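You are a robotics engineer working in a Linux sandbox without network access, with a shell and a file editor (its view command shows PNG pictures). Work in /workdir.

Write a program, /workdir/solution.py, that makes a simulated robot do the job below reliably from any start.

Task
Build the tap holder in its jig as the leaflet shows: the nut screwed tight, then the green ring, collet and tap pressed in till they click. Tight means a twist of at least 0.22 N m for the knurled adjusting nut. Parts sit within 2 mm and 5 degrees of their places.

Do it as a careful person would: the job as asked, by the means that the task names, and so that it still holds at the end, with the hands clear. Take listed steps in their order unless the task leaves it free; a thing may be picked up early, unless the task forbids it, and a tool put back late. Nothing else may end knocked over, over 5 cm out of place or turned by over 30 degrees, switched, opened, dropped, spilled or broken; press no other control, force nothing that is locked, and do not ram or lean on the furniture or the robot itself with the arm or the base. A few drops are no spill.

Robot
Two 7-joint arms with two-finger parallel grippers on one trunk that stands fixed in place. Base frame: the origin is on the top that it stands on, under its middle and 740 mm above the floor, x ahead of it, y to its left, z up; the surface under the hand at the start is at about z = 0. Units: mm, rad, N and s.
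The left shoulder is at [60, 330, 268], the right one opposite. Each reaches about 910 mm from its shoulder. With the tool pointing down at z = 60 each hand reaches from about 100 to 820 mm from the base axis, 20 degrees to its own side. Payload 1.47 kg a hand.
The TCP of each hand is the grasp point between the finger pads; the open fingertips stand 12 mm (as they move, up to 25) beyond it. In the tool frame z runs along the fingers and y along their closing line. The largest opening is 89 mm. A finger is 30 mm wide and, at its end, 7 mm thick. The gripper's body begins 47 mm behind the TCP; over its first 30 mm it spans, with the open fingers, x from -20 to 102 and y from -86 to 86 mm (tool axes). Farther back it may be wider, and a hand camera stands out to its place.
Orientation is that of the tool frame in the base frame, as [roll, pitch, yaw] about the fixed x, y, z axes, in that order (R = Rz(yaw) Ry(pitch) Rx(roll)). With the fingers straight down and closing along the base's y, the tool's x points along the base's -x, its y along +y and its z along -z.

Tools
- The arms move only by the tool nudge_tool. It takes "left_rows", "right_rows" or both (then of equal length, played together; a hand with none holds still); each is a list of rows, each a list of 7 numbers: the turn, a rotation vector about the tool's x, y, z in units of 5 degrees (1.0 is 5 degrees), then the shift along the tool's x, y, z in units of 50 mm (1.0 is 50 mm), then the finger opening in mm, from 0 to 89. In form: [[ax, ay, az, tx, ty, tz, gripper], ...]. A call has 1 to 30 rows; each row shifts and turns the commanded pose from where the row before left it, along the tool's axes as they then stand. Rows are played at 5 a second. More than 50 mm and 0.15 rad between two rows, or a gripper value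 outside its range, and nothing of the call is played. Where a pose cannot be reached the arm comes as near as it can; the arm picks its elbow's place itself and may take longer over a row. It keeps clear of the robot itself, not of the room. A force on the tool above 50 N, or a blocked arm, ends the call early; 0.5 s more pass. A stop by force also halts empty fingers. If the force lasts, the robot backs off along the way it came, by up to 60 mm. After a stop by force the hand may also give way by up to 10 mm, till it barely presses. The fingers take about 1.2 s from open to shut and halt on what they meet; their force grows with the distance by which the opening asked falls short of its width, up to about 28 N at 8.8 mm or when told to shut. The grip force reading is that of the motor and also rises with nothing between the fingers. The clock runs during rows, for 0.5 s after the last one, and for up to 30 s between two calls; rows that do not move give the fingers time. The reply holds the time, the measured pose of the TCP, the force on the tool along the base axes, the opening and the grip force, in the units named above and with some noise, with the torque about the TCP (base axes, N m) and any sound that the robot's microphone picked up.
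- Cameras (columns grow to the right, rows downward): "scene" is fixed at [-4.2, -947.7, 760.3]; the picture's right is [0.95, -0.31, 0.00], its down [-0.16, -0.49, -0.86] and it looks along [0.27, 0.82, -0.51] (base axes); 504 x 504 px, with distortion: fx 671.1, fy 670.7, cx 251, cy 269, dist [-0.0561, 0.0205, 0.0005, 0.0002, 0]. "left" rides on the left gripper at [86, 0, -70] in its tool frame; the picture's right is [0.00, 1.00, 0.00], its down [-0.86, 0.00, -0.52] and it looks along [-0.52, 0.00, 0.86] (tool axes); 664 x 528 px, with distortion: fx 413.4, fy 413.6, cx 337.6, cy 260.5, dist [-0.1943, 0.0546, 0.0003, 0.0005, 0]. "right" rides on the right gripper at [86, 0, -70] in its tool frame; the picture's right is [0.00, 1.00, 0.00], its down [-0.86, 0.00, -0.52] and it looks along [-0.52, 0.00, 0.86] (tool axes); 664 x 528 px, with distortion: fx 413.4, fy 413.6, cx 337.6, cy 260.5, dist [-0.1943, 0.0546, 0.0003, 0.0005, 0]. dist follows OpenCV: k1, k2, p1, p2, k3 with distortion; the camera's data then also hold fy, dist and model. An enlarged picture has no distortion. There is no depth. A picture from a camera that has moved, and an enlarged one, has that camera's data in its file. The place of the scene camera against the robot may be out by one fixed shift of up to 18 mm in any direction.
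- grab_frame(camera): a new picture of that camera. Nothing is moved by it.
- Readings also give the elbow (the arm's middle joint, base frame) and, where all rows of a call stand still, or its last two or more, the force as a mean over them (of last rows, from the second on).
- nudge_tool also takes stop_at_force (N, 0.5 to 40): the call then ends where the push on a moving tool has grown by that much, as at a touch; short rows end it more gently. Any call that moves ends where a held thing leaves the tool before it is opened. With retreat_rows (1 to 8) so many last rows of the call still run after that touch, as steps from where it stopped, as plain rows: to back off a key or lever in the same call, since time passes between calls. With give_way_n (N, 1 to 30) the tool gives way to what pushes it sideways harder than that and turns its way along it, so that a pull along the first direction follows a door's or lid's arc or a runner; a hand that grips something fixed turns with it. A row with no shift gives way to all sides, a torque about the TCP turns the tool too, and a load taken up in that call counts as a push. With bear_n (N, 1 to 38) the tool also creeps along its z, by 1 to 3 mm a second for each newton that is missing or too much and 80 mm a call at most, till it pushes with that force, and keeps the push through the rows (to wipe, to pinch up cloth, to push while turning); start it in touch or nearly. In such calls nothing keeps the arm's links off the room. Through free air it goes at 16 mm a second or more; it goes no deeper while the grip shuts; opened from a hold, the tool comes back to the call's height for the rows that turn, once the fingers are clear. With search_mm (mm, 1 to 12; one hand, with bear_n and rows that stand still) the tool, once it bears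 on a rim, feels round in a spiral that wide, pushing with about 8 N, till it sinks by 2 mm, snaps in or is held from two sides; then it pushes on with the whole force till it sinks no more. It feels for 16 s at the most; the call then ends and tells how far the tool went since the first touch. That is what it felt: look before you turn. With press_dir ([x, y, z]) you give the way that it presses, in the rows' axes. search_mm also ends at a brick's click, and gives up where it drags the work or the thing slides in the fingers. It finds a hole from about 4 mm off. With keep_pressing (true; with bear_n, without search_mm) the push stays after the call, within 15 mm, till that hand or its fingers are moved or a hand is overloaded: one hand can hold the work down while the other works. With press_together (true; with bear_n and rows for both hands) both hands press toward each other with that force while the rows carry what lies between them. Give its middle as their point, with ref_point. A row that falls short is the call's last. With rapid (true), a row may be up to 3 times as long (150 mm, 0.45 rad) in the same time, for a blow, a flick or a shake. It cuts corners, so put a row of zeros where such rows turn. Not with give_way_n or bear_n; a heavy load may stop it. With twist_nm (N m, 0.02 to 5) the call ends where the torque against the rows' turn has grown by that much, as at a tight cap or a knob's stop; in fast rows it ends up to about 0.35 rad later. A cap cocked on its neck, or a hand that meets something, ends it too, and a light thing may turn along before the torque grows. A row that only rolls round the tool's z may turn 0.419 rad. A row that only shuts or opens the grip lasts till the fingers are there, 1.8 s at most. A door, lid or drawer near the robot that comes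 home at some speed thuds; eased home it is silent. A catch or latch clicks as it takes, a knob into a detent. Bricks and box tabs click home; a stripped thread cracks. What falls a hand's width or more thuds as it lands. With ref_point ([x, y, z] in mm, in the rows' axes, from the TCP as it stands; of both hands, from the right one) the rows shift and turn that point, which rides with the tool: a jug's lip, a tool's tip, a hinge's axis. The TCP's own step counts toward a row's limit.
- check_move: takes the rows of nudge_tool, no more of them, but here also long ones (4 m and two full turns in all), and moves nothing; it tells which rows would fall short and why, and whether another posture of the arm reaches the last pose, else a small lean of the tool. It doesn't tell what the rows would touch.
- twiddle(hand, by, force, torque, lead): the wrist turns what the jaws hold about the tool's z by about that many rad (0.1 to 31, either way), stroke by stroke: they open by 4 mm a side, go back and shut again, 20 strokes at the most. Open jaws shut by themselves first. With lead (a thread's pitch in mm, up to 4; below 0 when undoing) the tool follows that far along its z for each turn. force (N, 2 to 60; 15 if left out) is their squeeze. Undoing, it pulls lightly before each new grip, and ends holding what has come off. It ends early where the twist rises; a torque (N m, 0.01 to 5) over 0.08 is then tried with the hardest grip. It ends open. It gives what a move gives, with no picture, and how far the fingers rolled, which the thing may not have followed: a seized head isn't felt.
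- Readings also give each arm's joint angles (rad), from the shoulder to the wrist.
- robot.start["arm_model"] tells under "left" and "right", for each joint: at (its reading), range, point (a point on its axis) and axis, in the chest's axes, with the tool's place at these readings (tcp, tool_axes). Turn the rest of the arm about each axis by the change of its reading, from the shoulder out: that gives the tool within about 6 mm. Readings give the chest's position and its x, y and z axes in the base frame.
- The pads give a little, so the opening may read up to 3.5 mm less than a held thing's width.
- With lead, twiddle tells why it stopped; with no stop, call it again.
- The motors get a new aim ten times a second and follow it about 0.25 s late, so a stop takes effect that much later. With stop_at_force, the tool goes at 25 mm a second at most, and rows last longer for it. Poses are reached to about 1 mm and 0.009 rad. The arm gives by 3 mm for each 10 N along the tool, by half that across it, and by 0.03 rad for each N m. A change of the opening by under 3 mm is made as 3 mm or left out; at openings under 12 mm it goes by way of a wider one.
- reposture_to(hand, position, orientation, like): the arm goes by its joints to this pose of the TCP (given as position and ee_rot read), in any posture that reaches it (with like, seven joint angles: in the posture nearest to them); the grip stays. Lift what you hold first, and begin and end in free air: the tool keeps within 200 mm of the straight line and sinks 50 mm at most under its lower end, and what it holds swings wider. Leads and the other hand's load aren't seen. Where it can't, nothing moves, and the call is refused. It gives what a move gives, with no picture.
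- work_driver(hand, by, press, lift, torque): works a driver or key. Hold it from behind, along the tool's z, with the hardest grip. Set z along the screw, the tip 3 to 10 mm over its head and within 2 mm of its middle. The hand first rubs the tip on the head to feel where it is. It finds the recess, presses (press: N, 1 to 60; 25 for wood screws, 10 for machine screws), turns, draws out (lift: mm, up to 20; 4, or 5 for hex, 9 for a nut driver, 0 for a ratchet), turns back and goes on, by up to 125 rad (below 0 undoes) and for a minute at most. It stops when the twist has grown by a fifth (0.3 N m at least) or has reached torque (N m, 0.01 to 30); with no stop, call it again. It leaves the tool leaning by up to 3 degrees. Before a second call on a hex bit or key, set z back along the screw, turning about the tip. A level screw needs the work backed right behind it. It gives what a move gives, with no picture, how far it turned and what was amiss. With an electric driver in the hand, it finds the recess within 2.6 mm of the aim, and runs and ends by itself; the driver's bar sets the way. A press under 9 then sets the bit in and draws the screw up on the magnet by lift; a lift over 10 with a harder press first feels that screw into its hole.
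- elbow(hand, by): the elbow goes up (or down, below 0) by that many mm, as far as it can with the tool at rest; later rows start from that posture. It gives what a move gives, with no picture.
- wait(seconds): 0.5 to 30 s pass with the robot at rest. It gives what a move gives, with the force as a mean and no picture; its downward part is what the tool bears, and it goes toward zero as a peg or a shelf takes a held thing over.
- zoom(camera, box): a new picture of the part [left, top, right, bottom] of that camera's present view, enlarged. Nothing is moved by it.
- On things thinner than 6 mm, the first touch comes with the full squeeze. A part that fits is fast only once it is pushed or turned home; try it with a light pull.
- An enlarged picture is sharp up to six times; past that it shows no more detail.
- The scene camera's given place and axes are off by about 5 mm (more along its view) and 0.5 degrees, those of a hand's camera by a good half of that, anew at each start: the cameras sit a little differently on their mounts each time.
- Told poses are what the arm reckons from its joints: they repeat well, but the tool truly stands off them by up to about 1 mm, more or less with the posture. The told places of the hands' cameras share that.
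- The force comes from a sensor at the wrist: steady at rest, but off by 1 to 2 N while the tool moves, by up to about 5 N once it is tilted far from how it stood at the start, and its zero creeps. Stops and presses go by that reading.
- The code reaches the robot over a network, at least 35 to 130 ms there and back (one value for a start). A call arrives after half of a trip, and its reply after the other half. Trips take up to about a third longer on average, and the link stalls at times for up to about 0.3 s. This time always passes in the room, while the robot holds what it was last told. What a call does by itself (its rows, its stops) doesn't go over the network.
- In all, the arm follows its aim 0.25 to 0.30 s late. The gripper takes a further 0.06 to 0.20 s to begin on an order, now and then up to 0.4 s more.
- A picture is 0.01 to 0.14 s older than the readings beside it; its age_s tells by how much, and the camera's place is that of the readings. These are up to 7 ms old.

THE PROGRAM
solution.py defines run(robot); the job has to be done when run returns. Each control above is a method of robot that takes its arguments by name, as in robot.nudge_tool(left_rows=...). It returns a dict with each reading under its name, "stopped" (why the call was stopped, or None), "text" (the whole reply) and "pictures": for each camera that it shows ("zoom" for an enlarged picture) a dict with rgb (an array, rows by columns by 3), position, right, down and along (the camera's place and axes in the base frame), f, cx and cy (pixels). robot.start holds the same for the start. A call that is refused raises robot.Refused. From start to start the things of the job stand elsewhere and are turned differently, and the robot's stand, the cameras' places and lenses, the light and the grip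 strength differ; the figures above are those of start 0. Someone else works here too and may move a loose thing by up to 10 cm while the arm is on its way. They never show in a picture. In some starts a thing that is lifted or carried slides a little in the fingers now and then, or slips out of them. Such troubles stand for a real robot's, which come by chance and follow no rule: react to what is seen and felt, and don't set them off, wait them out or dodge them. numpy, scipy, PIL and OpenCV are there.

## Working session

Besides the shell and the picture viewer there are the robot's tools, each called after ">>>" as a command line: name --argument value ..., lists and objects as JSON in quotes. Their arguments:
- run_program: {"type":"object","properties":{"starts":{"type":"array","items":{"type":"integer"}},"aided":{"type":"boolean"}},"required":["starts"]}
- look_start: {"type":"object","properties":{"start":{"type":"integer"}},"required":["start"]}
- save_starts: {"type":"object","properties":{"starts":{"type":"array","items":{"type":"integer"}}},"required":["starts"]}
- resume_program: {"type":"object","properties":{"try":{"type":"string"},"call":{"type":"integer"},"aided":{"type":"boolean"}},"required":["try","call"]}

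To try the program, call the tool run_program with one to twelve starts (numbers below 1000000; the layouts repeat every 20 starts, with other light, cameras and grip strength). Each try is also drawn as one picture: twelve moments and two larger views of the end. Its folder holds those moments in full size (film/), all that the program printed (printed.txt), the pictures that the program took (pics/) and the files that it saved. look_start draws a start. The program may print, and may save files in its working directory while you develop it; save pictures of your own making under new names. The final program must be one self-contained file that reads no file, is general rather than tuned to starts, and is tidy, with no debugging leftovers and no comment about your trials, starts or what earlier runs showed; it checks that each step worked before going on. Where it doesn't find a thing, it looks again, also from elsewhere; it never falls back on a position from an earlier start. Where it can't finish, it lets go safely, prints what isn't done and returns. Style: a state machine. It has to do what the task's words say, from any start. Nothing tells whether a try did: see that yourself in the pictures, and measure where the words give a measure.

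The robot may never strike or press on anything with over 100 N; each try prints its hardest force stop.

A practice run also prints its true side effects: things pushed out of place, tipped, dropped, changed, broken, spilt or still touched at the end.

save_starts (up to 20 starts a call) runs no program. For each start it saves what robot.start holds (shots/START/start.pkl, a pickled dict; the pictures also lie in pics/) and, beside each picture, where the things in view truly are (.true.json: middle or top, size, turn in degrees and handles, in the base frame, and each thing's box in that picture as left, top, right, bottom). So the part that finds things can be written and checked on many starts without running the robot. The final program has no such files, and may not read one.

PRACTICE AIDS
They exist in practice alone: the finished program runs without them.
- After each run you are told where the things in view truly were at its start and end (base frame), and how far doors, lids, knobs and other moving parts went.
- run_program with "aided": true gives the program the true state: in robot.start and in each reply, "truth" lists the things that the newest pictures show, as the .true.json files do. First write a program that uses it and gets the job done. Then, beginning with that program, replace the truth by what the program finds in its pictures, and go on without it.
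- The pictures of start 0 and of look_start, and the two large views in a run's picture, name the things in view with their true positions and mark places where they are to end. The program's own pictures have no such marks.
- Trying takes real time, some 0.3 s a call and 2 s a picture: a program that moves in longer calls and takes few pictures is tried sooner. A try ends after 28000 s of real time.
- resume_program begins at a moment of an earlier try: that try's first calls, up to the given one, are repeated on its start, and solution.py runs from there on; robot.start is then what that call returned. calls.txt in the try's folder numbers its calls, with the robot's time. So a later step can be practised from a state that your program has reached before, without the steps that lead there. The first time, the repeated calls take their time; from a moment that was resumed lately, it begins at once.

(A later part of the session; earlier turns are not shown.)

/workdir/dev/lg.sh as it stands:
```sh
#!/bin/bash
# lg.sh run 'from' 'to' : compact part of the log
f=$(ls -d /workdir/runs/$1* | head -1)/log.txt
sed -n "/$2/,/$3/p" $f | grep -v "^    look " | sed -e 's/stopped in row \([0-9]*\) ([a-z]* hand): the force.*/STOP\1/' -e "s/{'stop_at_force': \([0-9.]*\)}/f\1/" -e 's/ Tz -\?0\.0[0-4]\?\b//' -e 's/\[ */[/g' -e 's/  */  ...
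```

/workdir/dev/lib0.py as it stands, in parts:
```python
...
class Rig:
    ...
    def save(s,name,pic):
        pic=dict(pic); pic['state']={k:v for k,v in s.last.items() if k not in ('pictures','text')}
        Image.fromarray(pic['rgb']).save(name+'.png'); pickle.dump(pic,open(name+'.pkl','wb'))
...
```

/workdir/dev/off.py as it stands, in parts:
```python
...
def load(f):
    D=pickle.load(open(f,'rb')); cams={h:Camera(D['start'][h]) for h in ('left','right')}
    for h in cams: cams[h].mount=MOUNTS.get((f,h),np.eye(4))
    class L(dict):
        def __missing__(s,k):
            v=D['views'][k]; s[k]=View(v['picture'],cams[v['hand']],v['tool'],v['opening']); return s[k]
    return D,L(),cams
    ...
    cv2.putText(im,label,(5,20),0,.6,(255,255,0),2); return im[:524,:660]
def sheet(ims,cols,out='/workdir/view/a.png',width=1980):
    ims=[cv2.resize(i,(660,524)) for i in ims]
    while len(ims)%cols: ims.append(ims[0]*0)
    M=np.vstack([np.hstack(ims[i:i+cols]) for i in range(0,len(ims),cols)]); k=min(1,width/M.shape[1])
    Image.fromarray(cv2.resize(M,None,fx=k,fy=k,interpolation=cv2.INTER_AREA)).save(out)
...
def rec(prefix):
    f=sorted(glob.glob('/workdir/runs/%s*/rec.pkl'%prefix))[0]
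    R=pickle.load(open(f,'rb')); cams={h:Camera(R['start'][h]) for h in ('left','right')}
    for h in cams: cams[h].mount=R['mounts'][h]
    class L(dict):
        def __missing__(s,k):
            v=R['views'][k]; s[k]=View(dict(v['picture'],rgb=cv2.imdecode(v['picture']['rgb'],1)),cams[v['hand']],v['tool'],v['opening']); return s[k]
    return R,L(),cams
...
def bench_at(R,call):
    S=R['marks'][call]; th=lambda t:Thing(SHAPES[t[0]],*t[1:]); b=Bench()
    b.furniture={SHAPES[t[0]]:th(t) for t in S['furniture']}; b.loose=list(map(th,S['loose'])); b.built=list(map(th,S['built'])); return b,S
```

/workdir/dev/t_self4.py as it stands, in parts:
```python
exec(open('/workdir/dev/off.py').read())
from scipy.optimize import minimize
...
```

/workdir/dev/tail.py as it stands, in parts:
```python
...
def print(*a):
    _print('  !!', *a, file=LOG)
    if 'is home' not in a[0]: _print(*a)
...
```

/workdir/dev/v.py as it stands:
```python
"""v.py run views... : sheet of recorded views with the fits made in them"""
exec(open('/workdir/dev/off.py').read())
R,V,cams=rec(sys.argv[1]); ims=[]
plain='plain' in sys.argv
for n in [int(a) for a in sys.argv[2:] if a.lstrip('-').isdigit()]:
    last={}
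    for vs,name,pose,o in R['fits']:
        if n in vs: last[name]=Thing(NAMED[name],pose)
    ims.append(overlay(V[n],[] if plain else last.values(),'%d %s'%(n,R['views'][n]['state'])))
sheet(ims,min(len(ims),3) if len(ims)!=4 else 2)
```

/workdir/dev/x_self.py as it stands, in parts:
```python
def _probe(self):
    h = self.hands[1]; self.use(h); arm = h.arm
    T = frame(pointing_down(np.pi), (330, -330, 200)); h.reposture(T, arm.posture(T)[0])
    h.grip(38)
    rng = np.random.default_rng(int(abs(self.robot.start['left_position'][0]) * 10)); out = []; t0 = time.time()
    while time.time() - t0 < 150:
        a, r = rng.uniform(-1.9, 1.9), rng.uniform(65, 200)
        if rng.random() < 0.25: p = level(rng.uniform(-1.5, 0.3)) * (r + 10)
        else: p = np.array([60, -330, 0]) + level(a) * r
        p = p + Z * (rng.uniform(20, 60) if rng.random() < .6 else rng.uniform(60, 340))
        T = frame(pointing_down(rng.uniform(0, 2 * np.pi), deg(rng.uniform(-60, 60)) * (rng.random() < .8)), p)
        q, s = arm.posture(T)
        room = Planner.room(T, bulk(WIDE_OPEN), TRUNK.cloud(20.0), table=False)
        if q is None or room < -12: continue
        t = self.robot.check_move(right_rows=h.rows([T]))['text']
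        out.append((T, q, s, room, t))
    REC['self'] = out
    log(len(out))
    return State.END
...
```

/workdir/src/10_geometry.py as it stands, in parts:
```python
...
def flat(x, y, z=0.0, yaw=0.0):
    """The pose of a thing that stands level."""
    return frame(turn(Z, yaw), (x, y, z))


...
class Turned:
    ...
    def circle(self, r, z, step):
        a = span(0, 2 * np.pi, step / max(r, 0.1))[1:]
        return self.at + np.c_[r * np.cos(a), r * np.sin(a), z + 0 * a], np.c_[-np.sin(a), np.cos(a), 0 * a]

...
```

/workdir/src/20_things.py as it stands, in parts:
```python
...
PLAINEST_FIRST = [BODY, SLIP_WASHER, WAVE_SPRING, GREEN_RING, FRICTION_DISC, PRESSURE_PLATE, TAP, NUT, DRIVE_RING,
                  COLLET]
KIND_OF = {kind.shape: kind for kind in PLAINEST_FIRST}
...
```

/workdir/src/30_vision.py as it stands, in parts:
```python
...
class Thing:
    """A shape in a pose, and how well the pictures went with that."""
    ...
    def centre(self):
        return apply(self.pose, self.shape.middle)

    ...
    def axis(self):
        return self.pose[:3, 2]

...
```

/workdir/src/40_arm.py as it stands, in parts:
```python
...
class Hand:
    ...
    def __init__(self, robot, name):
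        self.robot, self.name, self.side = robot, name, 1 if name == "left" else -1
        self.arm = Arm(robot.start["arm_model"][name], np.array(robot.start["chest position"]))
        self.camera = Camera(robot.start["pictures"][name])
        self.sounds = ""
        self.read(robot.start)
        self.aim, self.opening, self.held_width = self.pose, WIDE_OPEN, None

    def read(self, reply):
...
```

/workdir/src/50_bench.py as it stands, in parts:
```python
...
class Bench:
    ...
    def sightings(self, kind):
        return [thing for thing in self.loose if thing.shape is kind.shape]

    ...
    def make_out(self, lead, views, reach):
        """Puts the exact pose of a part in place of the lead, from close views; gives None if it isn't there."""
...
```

```bash
cd /workdir && python3 - <<'E'
exec(open('/workdir/dev/off.py').read())
import json
ims=[]
for s in (0,2,7,19,5,13):
    S=pickle.load(open('/workdir/shots/%d/start.pkl'%s,'rb')); p=S['pictures']['scene']
    im=cv2.resize(p['rgb'],None,fx=1.31,fy=1.31); A=np.array([p['right'],p['down'],p['along']])
    def pr(P):
        c=(np.array(P,float)-p['position'])@A.T; u=c[:2]/c[2]; u=u*(1-.056*(u@u)); return tuple(((u*p['f']+(p['cx'],p['cy']))*1.31).astype(int).tolist())
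    for x in (600,700,800):
        for y in range(-600,701,100): cv2.circle(im,pr((x,y,0)),2,(255,0,0) if x==700 else (255,255,0),-1)
    cv2.putText(im,str(s),(5,20),0,.7,(255,255,0),2); ims.append(im)
M=np.vstack([np.hstack(ims[:3]),np.hstack(ims[3:])]); Image.fromarray(M).save('/workdir/view/a.png')
E
```

```text
(no output)
```

View /workdir/view/a.png

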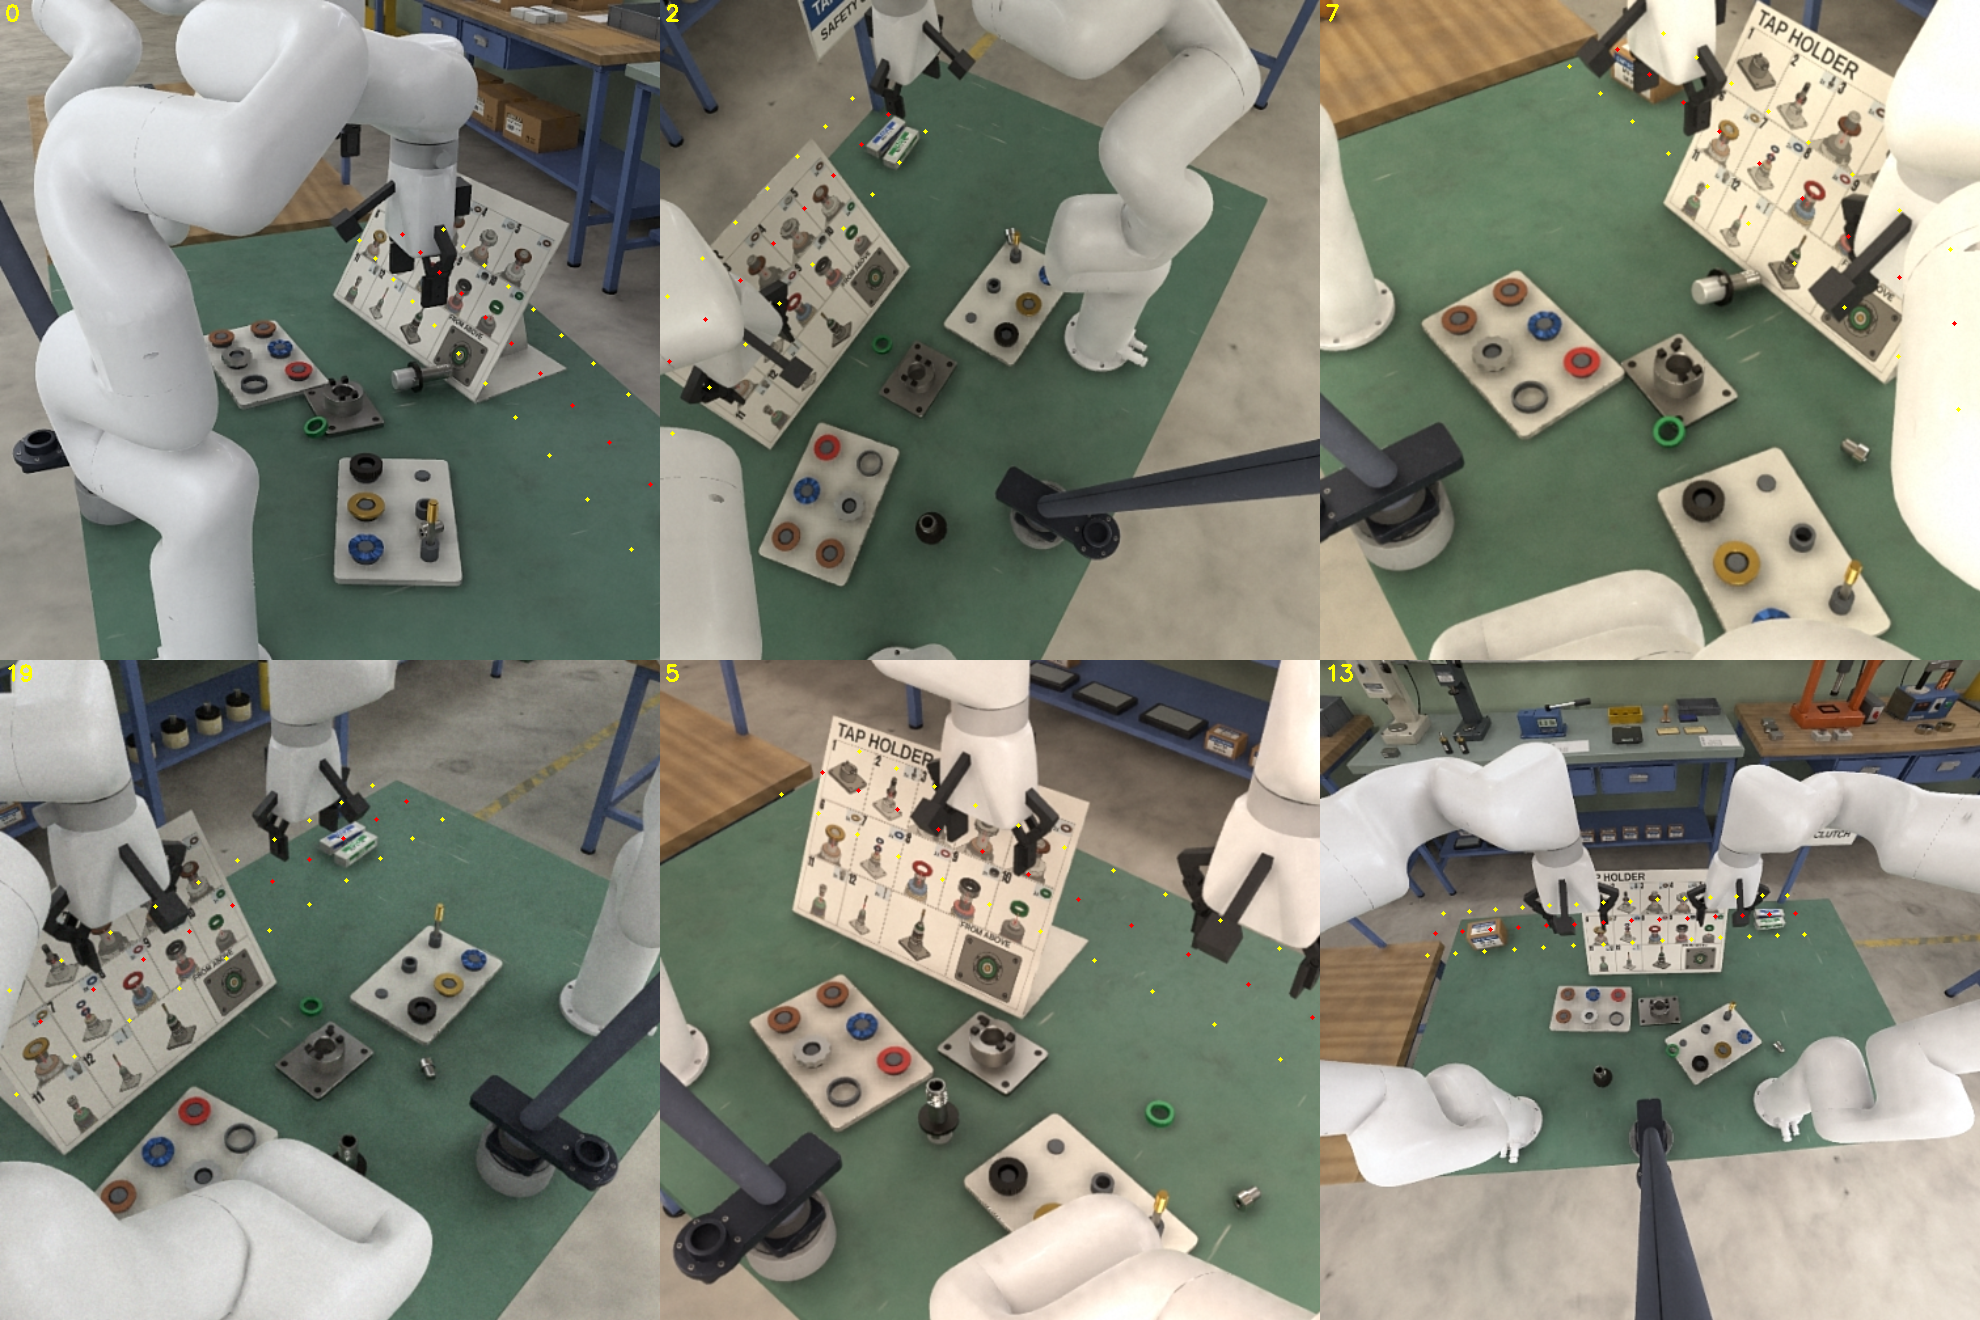

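```bash
cd /workdir && N=90 dev/lg.sh 025_start72 'FIND drive ring' 'INSERT drive' | grep -v "^ #"; grep -n "look" runs/025_start72/log.txt | sed -n 24,40p | tr '\n' ' '; echo; grep -n "seems to\|== .*drive" runs/025_start72/log.txt; N=40 dev/lg.sh 025_start67 'TAKE_STOCK' 'FIND' | grep -v "^ #" | cut -c1-170; cat dev/t_spot.py
```

```text
== FIND drive ring call 155 clock 336 tries 1 real 1051 cpu 89
 fit drive ring [173.2 95.3 23.9] ax[-0.05 0.06 1. ] (0.45 1.00) moved [0.02 -0.1 -0.13]
 make_out drive ring [173.2 95.3 23.9] ax[-0.05 0.06 1. ] (0.45 1.00) t1.2
== GRASP drive ring call 166 clock 349 tries 1 real 1071 cpu 91
 grasp [172.3 96.3 40. ] r[0. 4.5 130.2] lean 0 hold [0. 0. 20.7] open 65 t0.3
 fit drive ring [173.2 95.2 24. ] ax[-0.05 0.06 1. ] (0.37 0.99) moved [0.06 -0.04 0.13]
 !! the drive ring seems to have moved
== FIND drive ring call 173 clock 358 tries 2 real 1082 cpu 91
 fit drive ring [173.2 95.1 23.8] ax[-0.02 0.1 0.99] (0.46 1.00) moved [0.07 -0.21 -0.08]
 make_out drive ring [173.2 95.1 23.8] ax[-0.02 0.1 0.99] (0.46 1.00) t1.1
== GRASP drive ring call 184 clock 371 tries 2 real 1101 cpu 93
 grasp [172.9 96.7 39.9] r[-0. 5.8 101.4] lean 0 hold [0. 0. 20.7] open 65 t0.1
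 fit drive ring [173.1 95.7 24. ] ax[-0.02 0.11 0.99] (0.37 1.00) moved [-0.13 0.53 0.24]
 !! the drive ring seems to have moved
== FIND drive ring call 191 clock 380 tries 3 real 1114 cpu 93
 fit drive ring [173. 94.9 24.4] ax[-0.01 0.1 0.99] (0.46 1.00) moved [0.04 -0.2 0.01]
 make_out drive ring [173. 94.9 24.4] ax[-0.01 0.1 0.99] (0.46 1.00) t1.1
== GRASP drive ring call 202 clock 394 tries 3 real 1133 cpu 95
 grasp [172.9 96.6 40.4] r[0. 5.9 94.1] lean 0 hold [0. 0. 20.7] open 65 t0.1
 fit drive ring [173. 94.8 24.5] ax[-0.01 0.1 0.99] (0.37 1.00) moved [0.05 -0.08 0.14]
 !! the drive ring seems to have moved
== FIND drive ring call 209 clock 403 tries 4 real 1144 cpu 95
 fit drive ring [172.9 95.3 23.6] ax[-0.02 0.01 1. ] (0.44 1.00) moved [0.02 0.01 -0.05]
 make_out drive ring [172.9 95.3 23.6] ax[-0.02 0.01 1. ] (0.44 1.00) t1.2
== GRASP drive ring call 220 clock 417 tries 4 real 1164 cpu 96
 grasp [172.9 95.3 39.7] r[0. 0. -150.] lean 0 hold [0. 0. 20.7] open 65 t0.1
 fit drive ring [173. 95.4 23.9] ax[-0.01 0. 1. ] (0.49 1.00) moved [0.07 0.1 0.34]
== INSERT drive ring call 232 clock 434 tries 4 real 1187 cpu 97
162:    look 23 left 185:    look 24 left 189:    look 25 left 198:    look 26 left 206:    look 27 left 210:    look 28 left 219:    look 29 left 227:    look 30 left 231:    look 31 left 240:    look 32 left 248:    look 33 left 252:    look 34 left 261:    look 35 left 271:    look 36 left 294:    look 37 left 298:    look 38 left 307:    look 39 left 
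180:== FIND drive ring call 155 clock 336 tries 1 real 1051 cpu 89
192:== GRASP drive ring call 166 clock 349 tries 1 real 1071 cpu 91
200:  !! the drive ring seems to have moved
201:== FIND drive ring call 173 clock 358 tries 2 real 1082 cpu 91
213:== GRASP drive ring call 184 clock 371 tries 2 real 1101 cpu 93
221:  !! the drive ring seems to have moved
222:== FIND drive ring call 191 clock 380 tries 3 real 1114 cpu 93
234:== GRASP drive ring call 202 clock 394 tries 3 real 1133 cpu 95
242:  !! the drive ring seems to have moved
243:== FIND drive ring call 209 clock 403 tries 4 real 1144 cpu 95
255:== GRASP drive ring call 220 clock 417 tries 4 real 1164 cpu 96
268:== INSERT drive ring call 232 clock 434 tries 4 real 1187 cpu 97
281:== CHECK drive ring call 242 clock 454 tries 4 real 1227 cpu 97
== TAKE_STOCK holder body call 65 clock 155 tries 1 real 734 cpu 66
 spot holder body None t5.7
 spot green ring green ring [296.4 -57.4 8.6] ax[-0.33 -0.13 0.93] (0.82 0.97) t3.1
 spot collet collet [447.1 87.9 15.9] ax[0.3 -0.3 0.91] (0.00 0.00) t5.0
 take_stock drive ring [179.5 145.2 23.8] ax[-0.04 0.02 1. ] (0.56 1.00); collet [447.1 87.9 15.9] ax[0.3 -0.3 0.91] (0.00 0.00) t14.2
== SURVEY holder body call 65 clock 155 tries 2 real 760 cpu 80
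 find_furniture 
 size791 [0. 0. 350.] ax[0. 0. 1.] (0.00 0.00) yaw 0.0
 size420 [633.2 78. 133.3] ax[0. 0. 1.] (0.84 0.77) yaw -85.5
 size120 [350.1 -0.1 23. ] ax[0. 0. 1.] (0.00 0.00) yaw -0.1
 size230 [220.7 150.6 12.5] ax[0. 0. 1.] (0.54 0.78) yaw -84.0
 size230 [293.8 -241. 15.8] ax[0. 0. 1.] (0.72 0.77) yaw -100.1 t0.8
== TAKE_STOCK holder body call 79 clock 215 tries 2 real 813 cpu 82
 spot holder body holder body [487.1 84.8 18.8] ax[0.97 -0.04 -0.23] (0.61 0.72) t3.2
 spot green ring green ring [297.8 -58.8 14.2] ax[-0.35 -0.13 0.93] (0.82 0.96) t2.6
 spot friction disc friction disc [701.9 514.8 21.8] ax[-0.15 0.97 0.18] (0.69 0.69) t2.5
 spot drive ring drive ring [694.7 -440.4 20.9] ax[0.86 -0.04 0.5 ] (0.80 0.91) t3.9
 spot collet collet [721.9 -387.9 16.7] ax[-0.86 0.04 -0.52] (0.55 0.93) t3.9
 take_stock collet [721.9 -387.9 16.7] ax[-0.86 0.04 -0.52] (0.55 0.93) t16.4
== FIND holder body call 79 clock 215 tries 3 real 832 cpu 98
"""t_spot.py variants runs: stock-taking on the recorded overhead views"""
exec(open('/workdir/dev/off.py').read())
exec(open('/workdir/dev/variants.py').read())
for f in sorted(glob.glob('/workdir/runs/%s*/rec.pkl'%sys.argv[2])):
    run=os.path.basename(os.path.dirname(f)); R,V,cams=rec(run)
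    marks=[c for c,m in R['marks'].items() if m['state'] in('FIND','TAKE_STOCK') and m['steps']==12]
    if not marks: continue
    n=[i for i,v in enumerate(R['views']) if v['state'].startswith('SURVEY') and v['tool'][2,2]>-.9][:4]; views=[V[i] for i in n]
    truth={}
    for T in [R['model']['truth']]+[R['views'][i]['truth'] for i in n]:
        for t in T or []:
            if t['name'] in KINDS: truth[t['name'],tuple(np.round(t['centre'],-1))]=t
    for name in sys.argv[1].split(','):
        variant(name)
        for v in views: v.scaled={}
        B,S=bench_at(R,marks[0]); B.loose=[]; t=time.time(); oc=B.candidates; notes=[]
        def cand(kind,*a):
            r=oc(kind,*a); tr=[x for x in truth.values() if KINDS[x['name']] is kind]
            d=[min([np.linalg.norm((apply(p,kind.shape.middle)-x['centre'])[:2]) for x in tr]+[99]) for s,p in r]
            notes.append('%s %.2f/%.2f%s'%(kind.name[:4],max([s for (s,p),e in zip(r,d) if e<15]+[0]),max([s for (s,p),e in zip(r,d) if e>30]+[0]),[apply(p,kind.shape.middle)[:2].round().tolist() for (s,p),e in zip(r,d) if e>30][:1] if kind.colour==SHINY else '')); return r
        B.candidates=cand
        B.take_stock(views,[s.kind for s in LEAFLET_STEPS])
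        err=[(KIND_OF[b.shape].name[:4],min([np.linalg.norm(b.centre-x['centre']) for x in truth.values() if KINDS[x['name']] is KIND_OF[b.shape]]+[999]),b.outline) for b in B.loose]
        print(run[1:3]+run[-2:],name,'t %.0f n%d'%(time.time()-t,len(err)),' '.join(notes),'|',' '.join('%s:%.0f(%.2f)'%e for e in err if e[1]>3))
```

```bash
cd /workdir && python3 dev/v.py 025_start72 24 25 26 && cp view/a.png view/b.png && python3 dev/v.py 025_start67 0 1 3 4 plain; grep -h "make_out drive\|fit drive" runs/02[345]*/log.txt | sed 's/.*ax/ax/' | cut -c1-42 | paste - - - | head -20
```

```text
ax[-0.86 -0.18  0.49] (0.62 0.88) moved [-	ax[-0.86 -0.18  0.49] (0.62 0.88) t1.3	ax[-0.86 -0.18  0.49] (0.14 1.00) moved [ 
ax[0.03 0.03 1.  ] (0.57 1.00) moved [-0.0	ax[0.03 0.03 1.  ] (0.57 1.00) t1.2	ax[0.02 0.02 1.  ] (0.48 1.00) moved [ 0.2
ax[-0.01  0.02  1.  ] (0.60 1.00) moved [ 	ax[-0.01  0.02  1.  ] (0.60 1.00) t1.3	ax[-0.01  0.01  1.  ] (0.61 1.00) moved [0
ax[-0.01  0.    1.  ] (0.57 1.00) moved [-	ax[-0.01  0.    1.  ] (0.57 1.00) t1.2	ax[-0.    0.01  1.  ] (0.54 1.00) moved [ 
ax[-0.01 -0.01  1.  ] (0.57 1.00) moved [ 	ax[-0.01 -0.01  1.  ] (0.57 1.00) t1.4	ax[-0.01 -0.    1.  ] (0.61 1.00) moved [-
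ax[-0.03  0.03  1.  ] (0.64 1.00) moved [ 	ax[-0.03  0.03  1.  ] (0.64 1.00) t1.2	ax[-0.02  0.02  1.  ] (0.61 1.00) moved [-
ax[-0.02  0.01  1.  ] (0.56 1.00) moved [ 	ax[-0.02  0.01  1.  ] (0.56 1.00) t1.3	ax[-0.02  0.01  1.  ] (0.61 1.00) moved [-
ax[-0.04  0.01  1.  ] (0.64 1.00) moved [ 	ax[-0.04  0.01  1.  ] (0.64 1.00) t1.4	ax[-0.02  0.01  1.  ] (0.61 1.00) moved [-
ax[-0.02  0.01  1.  ] (0.47 1.00) moved [ 	ax[-0.02  0.01  1.  ] (0.47 1.00) t1.4	ax[-0.01  0.01  1.  ] (0.43 1.00) moved [-
ax[-0.01  0.04  1.  ] (0.56 1.00) moved [ 	ax[-0.01  0.04  1.  ] (0.56 1.00) t1.3	ax[-0.01  0.03  1.  ] (0.54 1.00) moved [ 
ax[-0.01 -0.    1.  ] (0.58 1.00) moved [ 	ax[-0.01 -0.    1.  ] (0.58 1.00) t1.5	ax[-0.01 -0.    1.  ] (0.54 1.00) moved [0
ax[-0.05  0.06  1.  ] (0.45 1.00) moved [ 	ax[-0.05  0.06  1.  ] (0.45 1.00) t1.2	ax[-0.05  0.06  1.  ] (0.37 0.99) moved [ 
ax[-0.02  0.1   0.99] (0.46 1.00) moved [ 	ax[-0.02  0.1   0.99] (0.46 1.00) t1.1	ax[-0.02  0.11  0.99] (0.37 1.00) moved [-
ax[-0.01  0.1   0.99] (0.46 1.00) moved [ 	ax[-0.01  0.1   0.99] (0.46 1.00) t1.1	ax[-0.01  0.1   0.99] (0.37 1.00) moved [ 
ax[-0.02  0.01  1.  ] (0.44 1.00) moved [ 	ax[-0.02  0.01  1.  ] (0.44 1.00) t1.2	ax[-0.01  0.    1.  ] (0.49 1.00) moved [0
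ax[-0.04  0.01  1.  ] (0.57 1.00) moved [ 	ax[-0.04  0.01  1.  ] (0.57 1.00) t1.4	ax[-0.04  0.01  1.  ] (0.55 1.00) moved [ 
```

View /workdir/view/b.png

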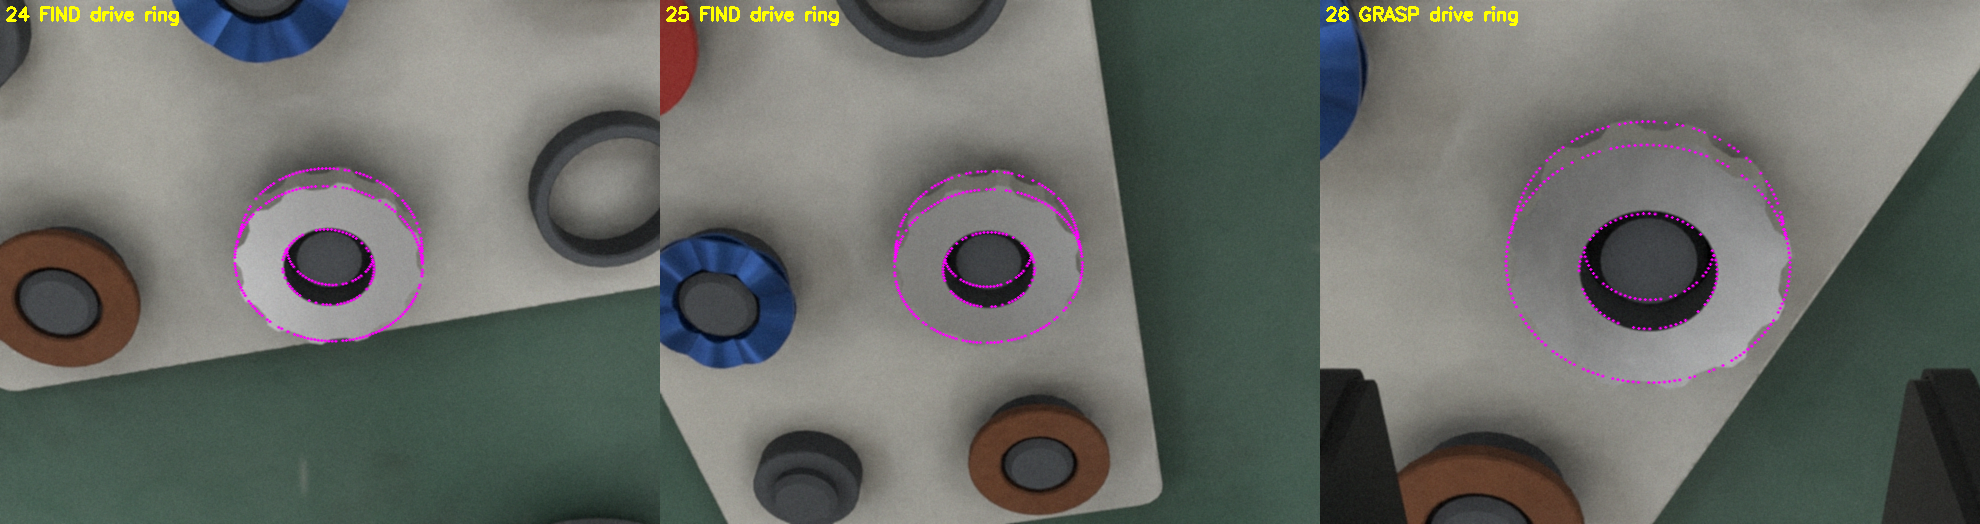

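View /workdir/view/a.png

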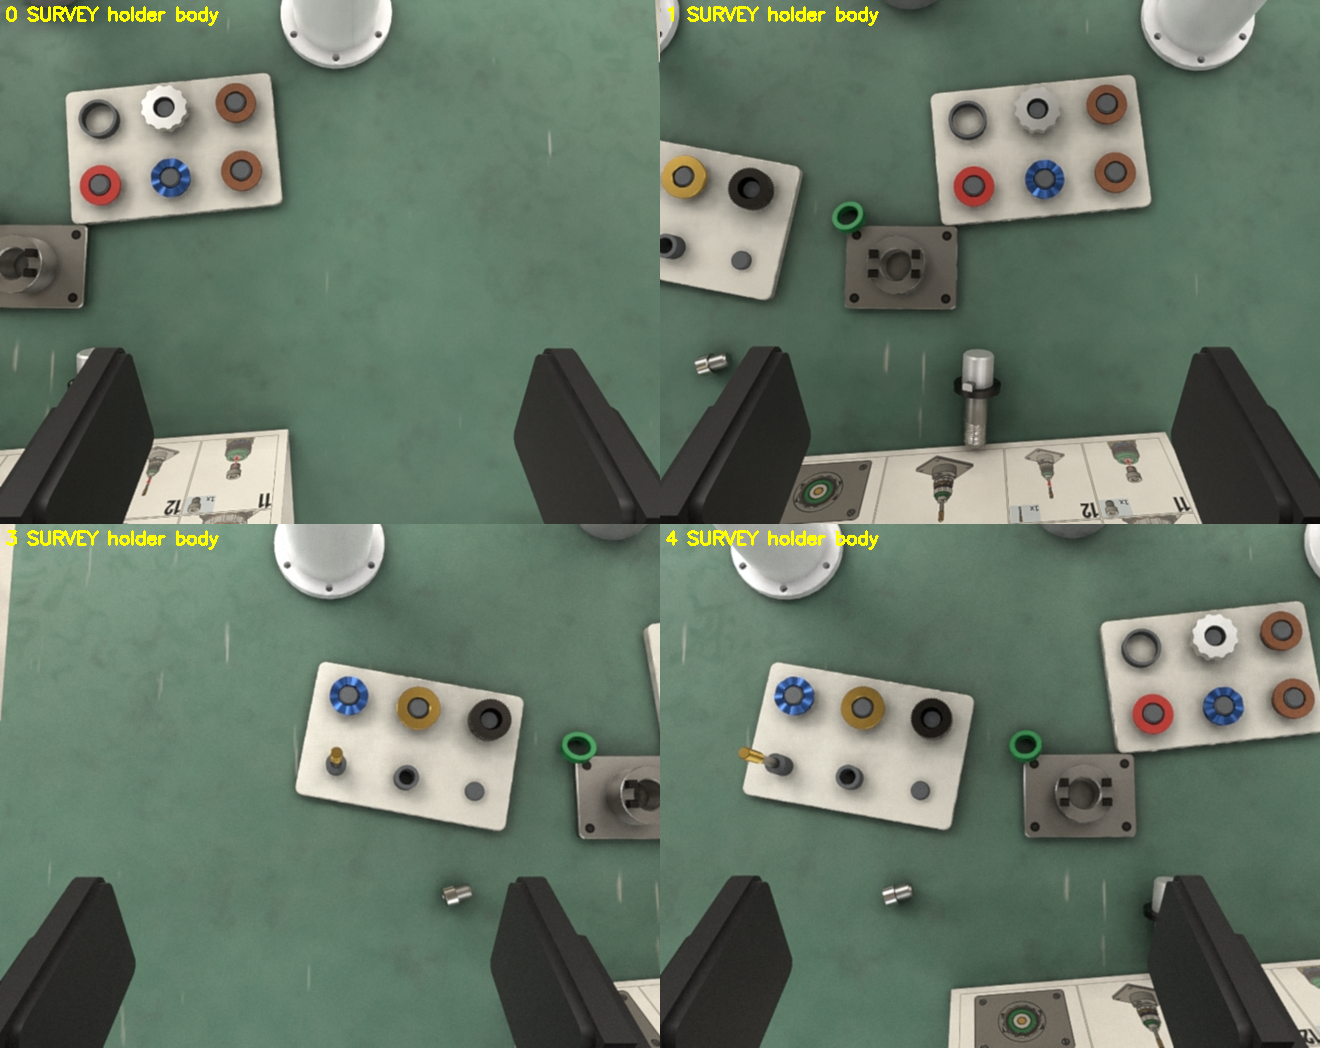

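```bash
cd /workdir && cat dev/variants.py | head -20; timeout 280 python3 dev/t_spot.py o 025_start6[5789] & (cat > dev/t_false.py <<'E'
"""false fits of a kind in the FIND views of other parts (that part taken as unknown)"""
exec(open('/workdir/dev/off.py').read())
kind={k.name.split()[0]:k for k in PLAINEST_FIRST}[sys.argv[1]]
for f in sorted(glob.glob('/workdir/runs/%s*/rec.pkl'%sys.argv[2])):
    run=os.path.basename(os.path.dirname(f)); R,V,cams=rec(run); out=[]
    G=[(c,m) for c,m in R['marks'].items() if m['state']=='GRASP' and m['part'] is not None]
    F=[x for x in R['fits'] if len(x[0])==2]
    for c,m in G:
        B,S=bench_at(R,c); p=B.loose[m['part']]
        if p.shape is kind.shape or B.sightings(kind) and np.linalg.norm(B.sightings(kind)[0].centre-p.centre)<110: continue
        vs=[x[0] for x in F if np.allclose(x[2],p.pose)]
        if not vs: continue
        views=[V[i] for i in vs[0]]; lead=Thing(kind.shape,flat(*(p.centre[:2]+(25,20)),10)); B.loose.append(lead)
        keep=is_sure; is_sure=lambda t:t is not None
        t=B.make_out(lead,views,30); is_sure=keep
        if t: out.append('%s %.2f/%.2f/%.0f'%(KIND_OF[p.shape].name[:3],t.outline,t.colour,np.degrees(np.arccos(abs(t.axis[2])))))
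    print(run,' '.join(out))
E
timeout 280 python3 dev/t_false.py drive 025_start) ; wait
```

```text
_colours,_score=Camera.colours,View.score
def colours_busy(self,rgb):
    m=_colours(self,rgb); busy=ramp(cv2.GaussianBlur(gradients(rgb)[0],(0,0),2),2e-4,1.5e-3)
    m[SHINY]=np.maximum(0.4*m[SHINY],busy*(0.7+0.3*m[SHINY])); return m
def colours_pale(self,rgb):
    m=_colours(self,rgb); m[SHINY]*=1-.6*m[PALE]; return m
def colours_half(self,rgb):
    m=_colours(self,rgb); m[SHINY]=np.minimum(m[SHINY],.5); return m
def score_ramp(self, shape, attitude, places, grain):
    place, R = places.mean(0), attitude[:3, :3]
    eye = (self.eye - place - attitude[:3, 3]) @ R - shape.middle
    bearing = heading(eye) if shape.round else round(heading(eye) * 3) / 3
    marks = shape.marks(0 if shape.round else bearing, round(np.arcsin(unit(eye)[2]) * 12) / 12, 1.5 ** round(np.log(np.linalg.norm(eye)) / np.log(1.5)))
    if shape.round: R = R @ turn(Z, bearing)
    points, tangents, patches, colours = marks
    offsets, count = np.vstack([points, patches]) @ R.T + attitude[:3, 3], len(points)
    doubled = (self.bearings(place + offsets[:count], tangents @ R.T) ** 2).astype(np.complex64)
    read = self.sampler(places, offsets, grain)
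    edges = np.maximum(read(-2, slice(count)) * doubled.real + read(-1, slice(count)) * doubled.imag, 0)
    return (edges**2).mean(1) + 0.4 * read(colours, slice(count, None)).mean(1)
2565 o t 13 n12 hold 0.78/0.53 gree 1.14/0.00 coll 0.57/0.33[[329.0, 225.0]] | wave:3(0.70) coll:9(0.00)
2567 o t 12 n12 hold 0.64/0.54 gree 1.13/0.00 coll 0.60/0.42[[291.0, 210.0]] | coll:8(0.00)
2568 o t 12 n12 hold 0.95/0.55 gree 1.01/0.00 coll 0.49/0.26[[365.0, -51.0]] | coll:8(0.00)
2569 o t 11 n12 hold 0.82/0.51 gree 1.18/0.00 coll 0.47/0.29[[239.0, -377.0]] | coll:11(0.00)
025_start61 hol 0.37/0.48/72 fri 0.48/0.67/54 pre 0.40/0.97/57 wav 0.44/1.00/87 wav 0.50/0.74/57 sli 0.52/0.73/61 adj 0.36/0.81/73 gre 0.52/0.94/88 gre 0.36/0.00/32 col 0.28/0.28/55 col 0.21/0.15/49 tap 0.52/0.95/84
025_start65 hol 0.34/0.47/90 fri 0.43/0.72/45 pre 0.50/0.86/44 wav 0.44/0.94/89 wav 0.50/0.88/49
025_start67 hol 0.57/0.66/87 hol 0.38/0.42/14 fri 0.41/0.79/72
025_start68 hol 0.30/0.47/90 fri 0.50/0.86/59 pre 0.49/0.91/58 wav 0.27/0.56/54 wav 0.45/0.74/62 sli 0.38/0.99/16 adj 0.37/0.98/70 gre 0.35/0.00/34 col 0.49/0.89/57 col 0.30/0.37/88 col 0.18/0.09/44 tap 0.41/0.63/86
025_start69 hol 0.42/0.57/72 fri 0.46/0.76/72 pre 0.32/0.97/14 wav 0.45/0.94/88 wav 0.42/0.86/47 sli 0.47/0.64/55 adj 0.45/0.92/60 gre 0.25/0.00/31 col 0.24/0.23/60 col 0.23/0.05/37 tap 0.39/0.89/76
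025_start72 hol 0.30/0.67/89 fri 0.42/0.68/60 pre 0.38/0.96/90 wav 0.31/0.79/76 wav 0.07/0.99/1 sli 0.27/0.98/17 adj 0.31/1.00/88 gre 0.25/0.00/21
025_start73 hol 0.24/0.61/84 fri 0.38/0.83/74 pre 0.45/0.77/56 wav 0.33/1.00/16 wav 0.43/0.81/57 sli 0.41/0.90/72 adj 0.38/0.98/49 gre 0.52/0.91/89 col 0.35/0.74/74 col 0.44/0.61/47 col 0.45/0.61/47 col 0.44/0.61/48
```

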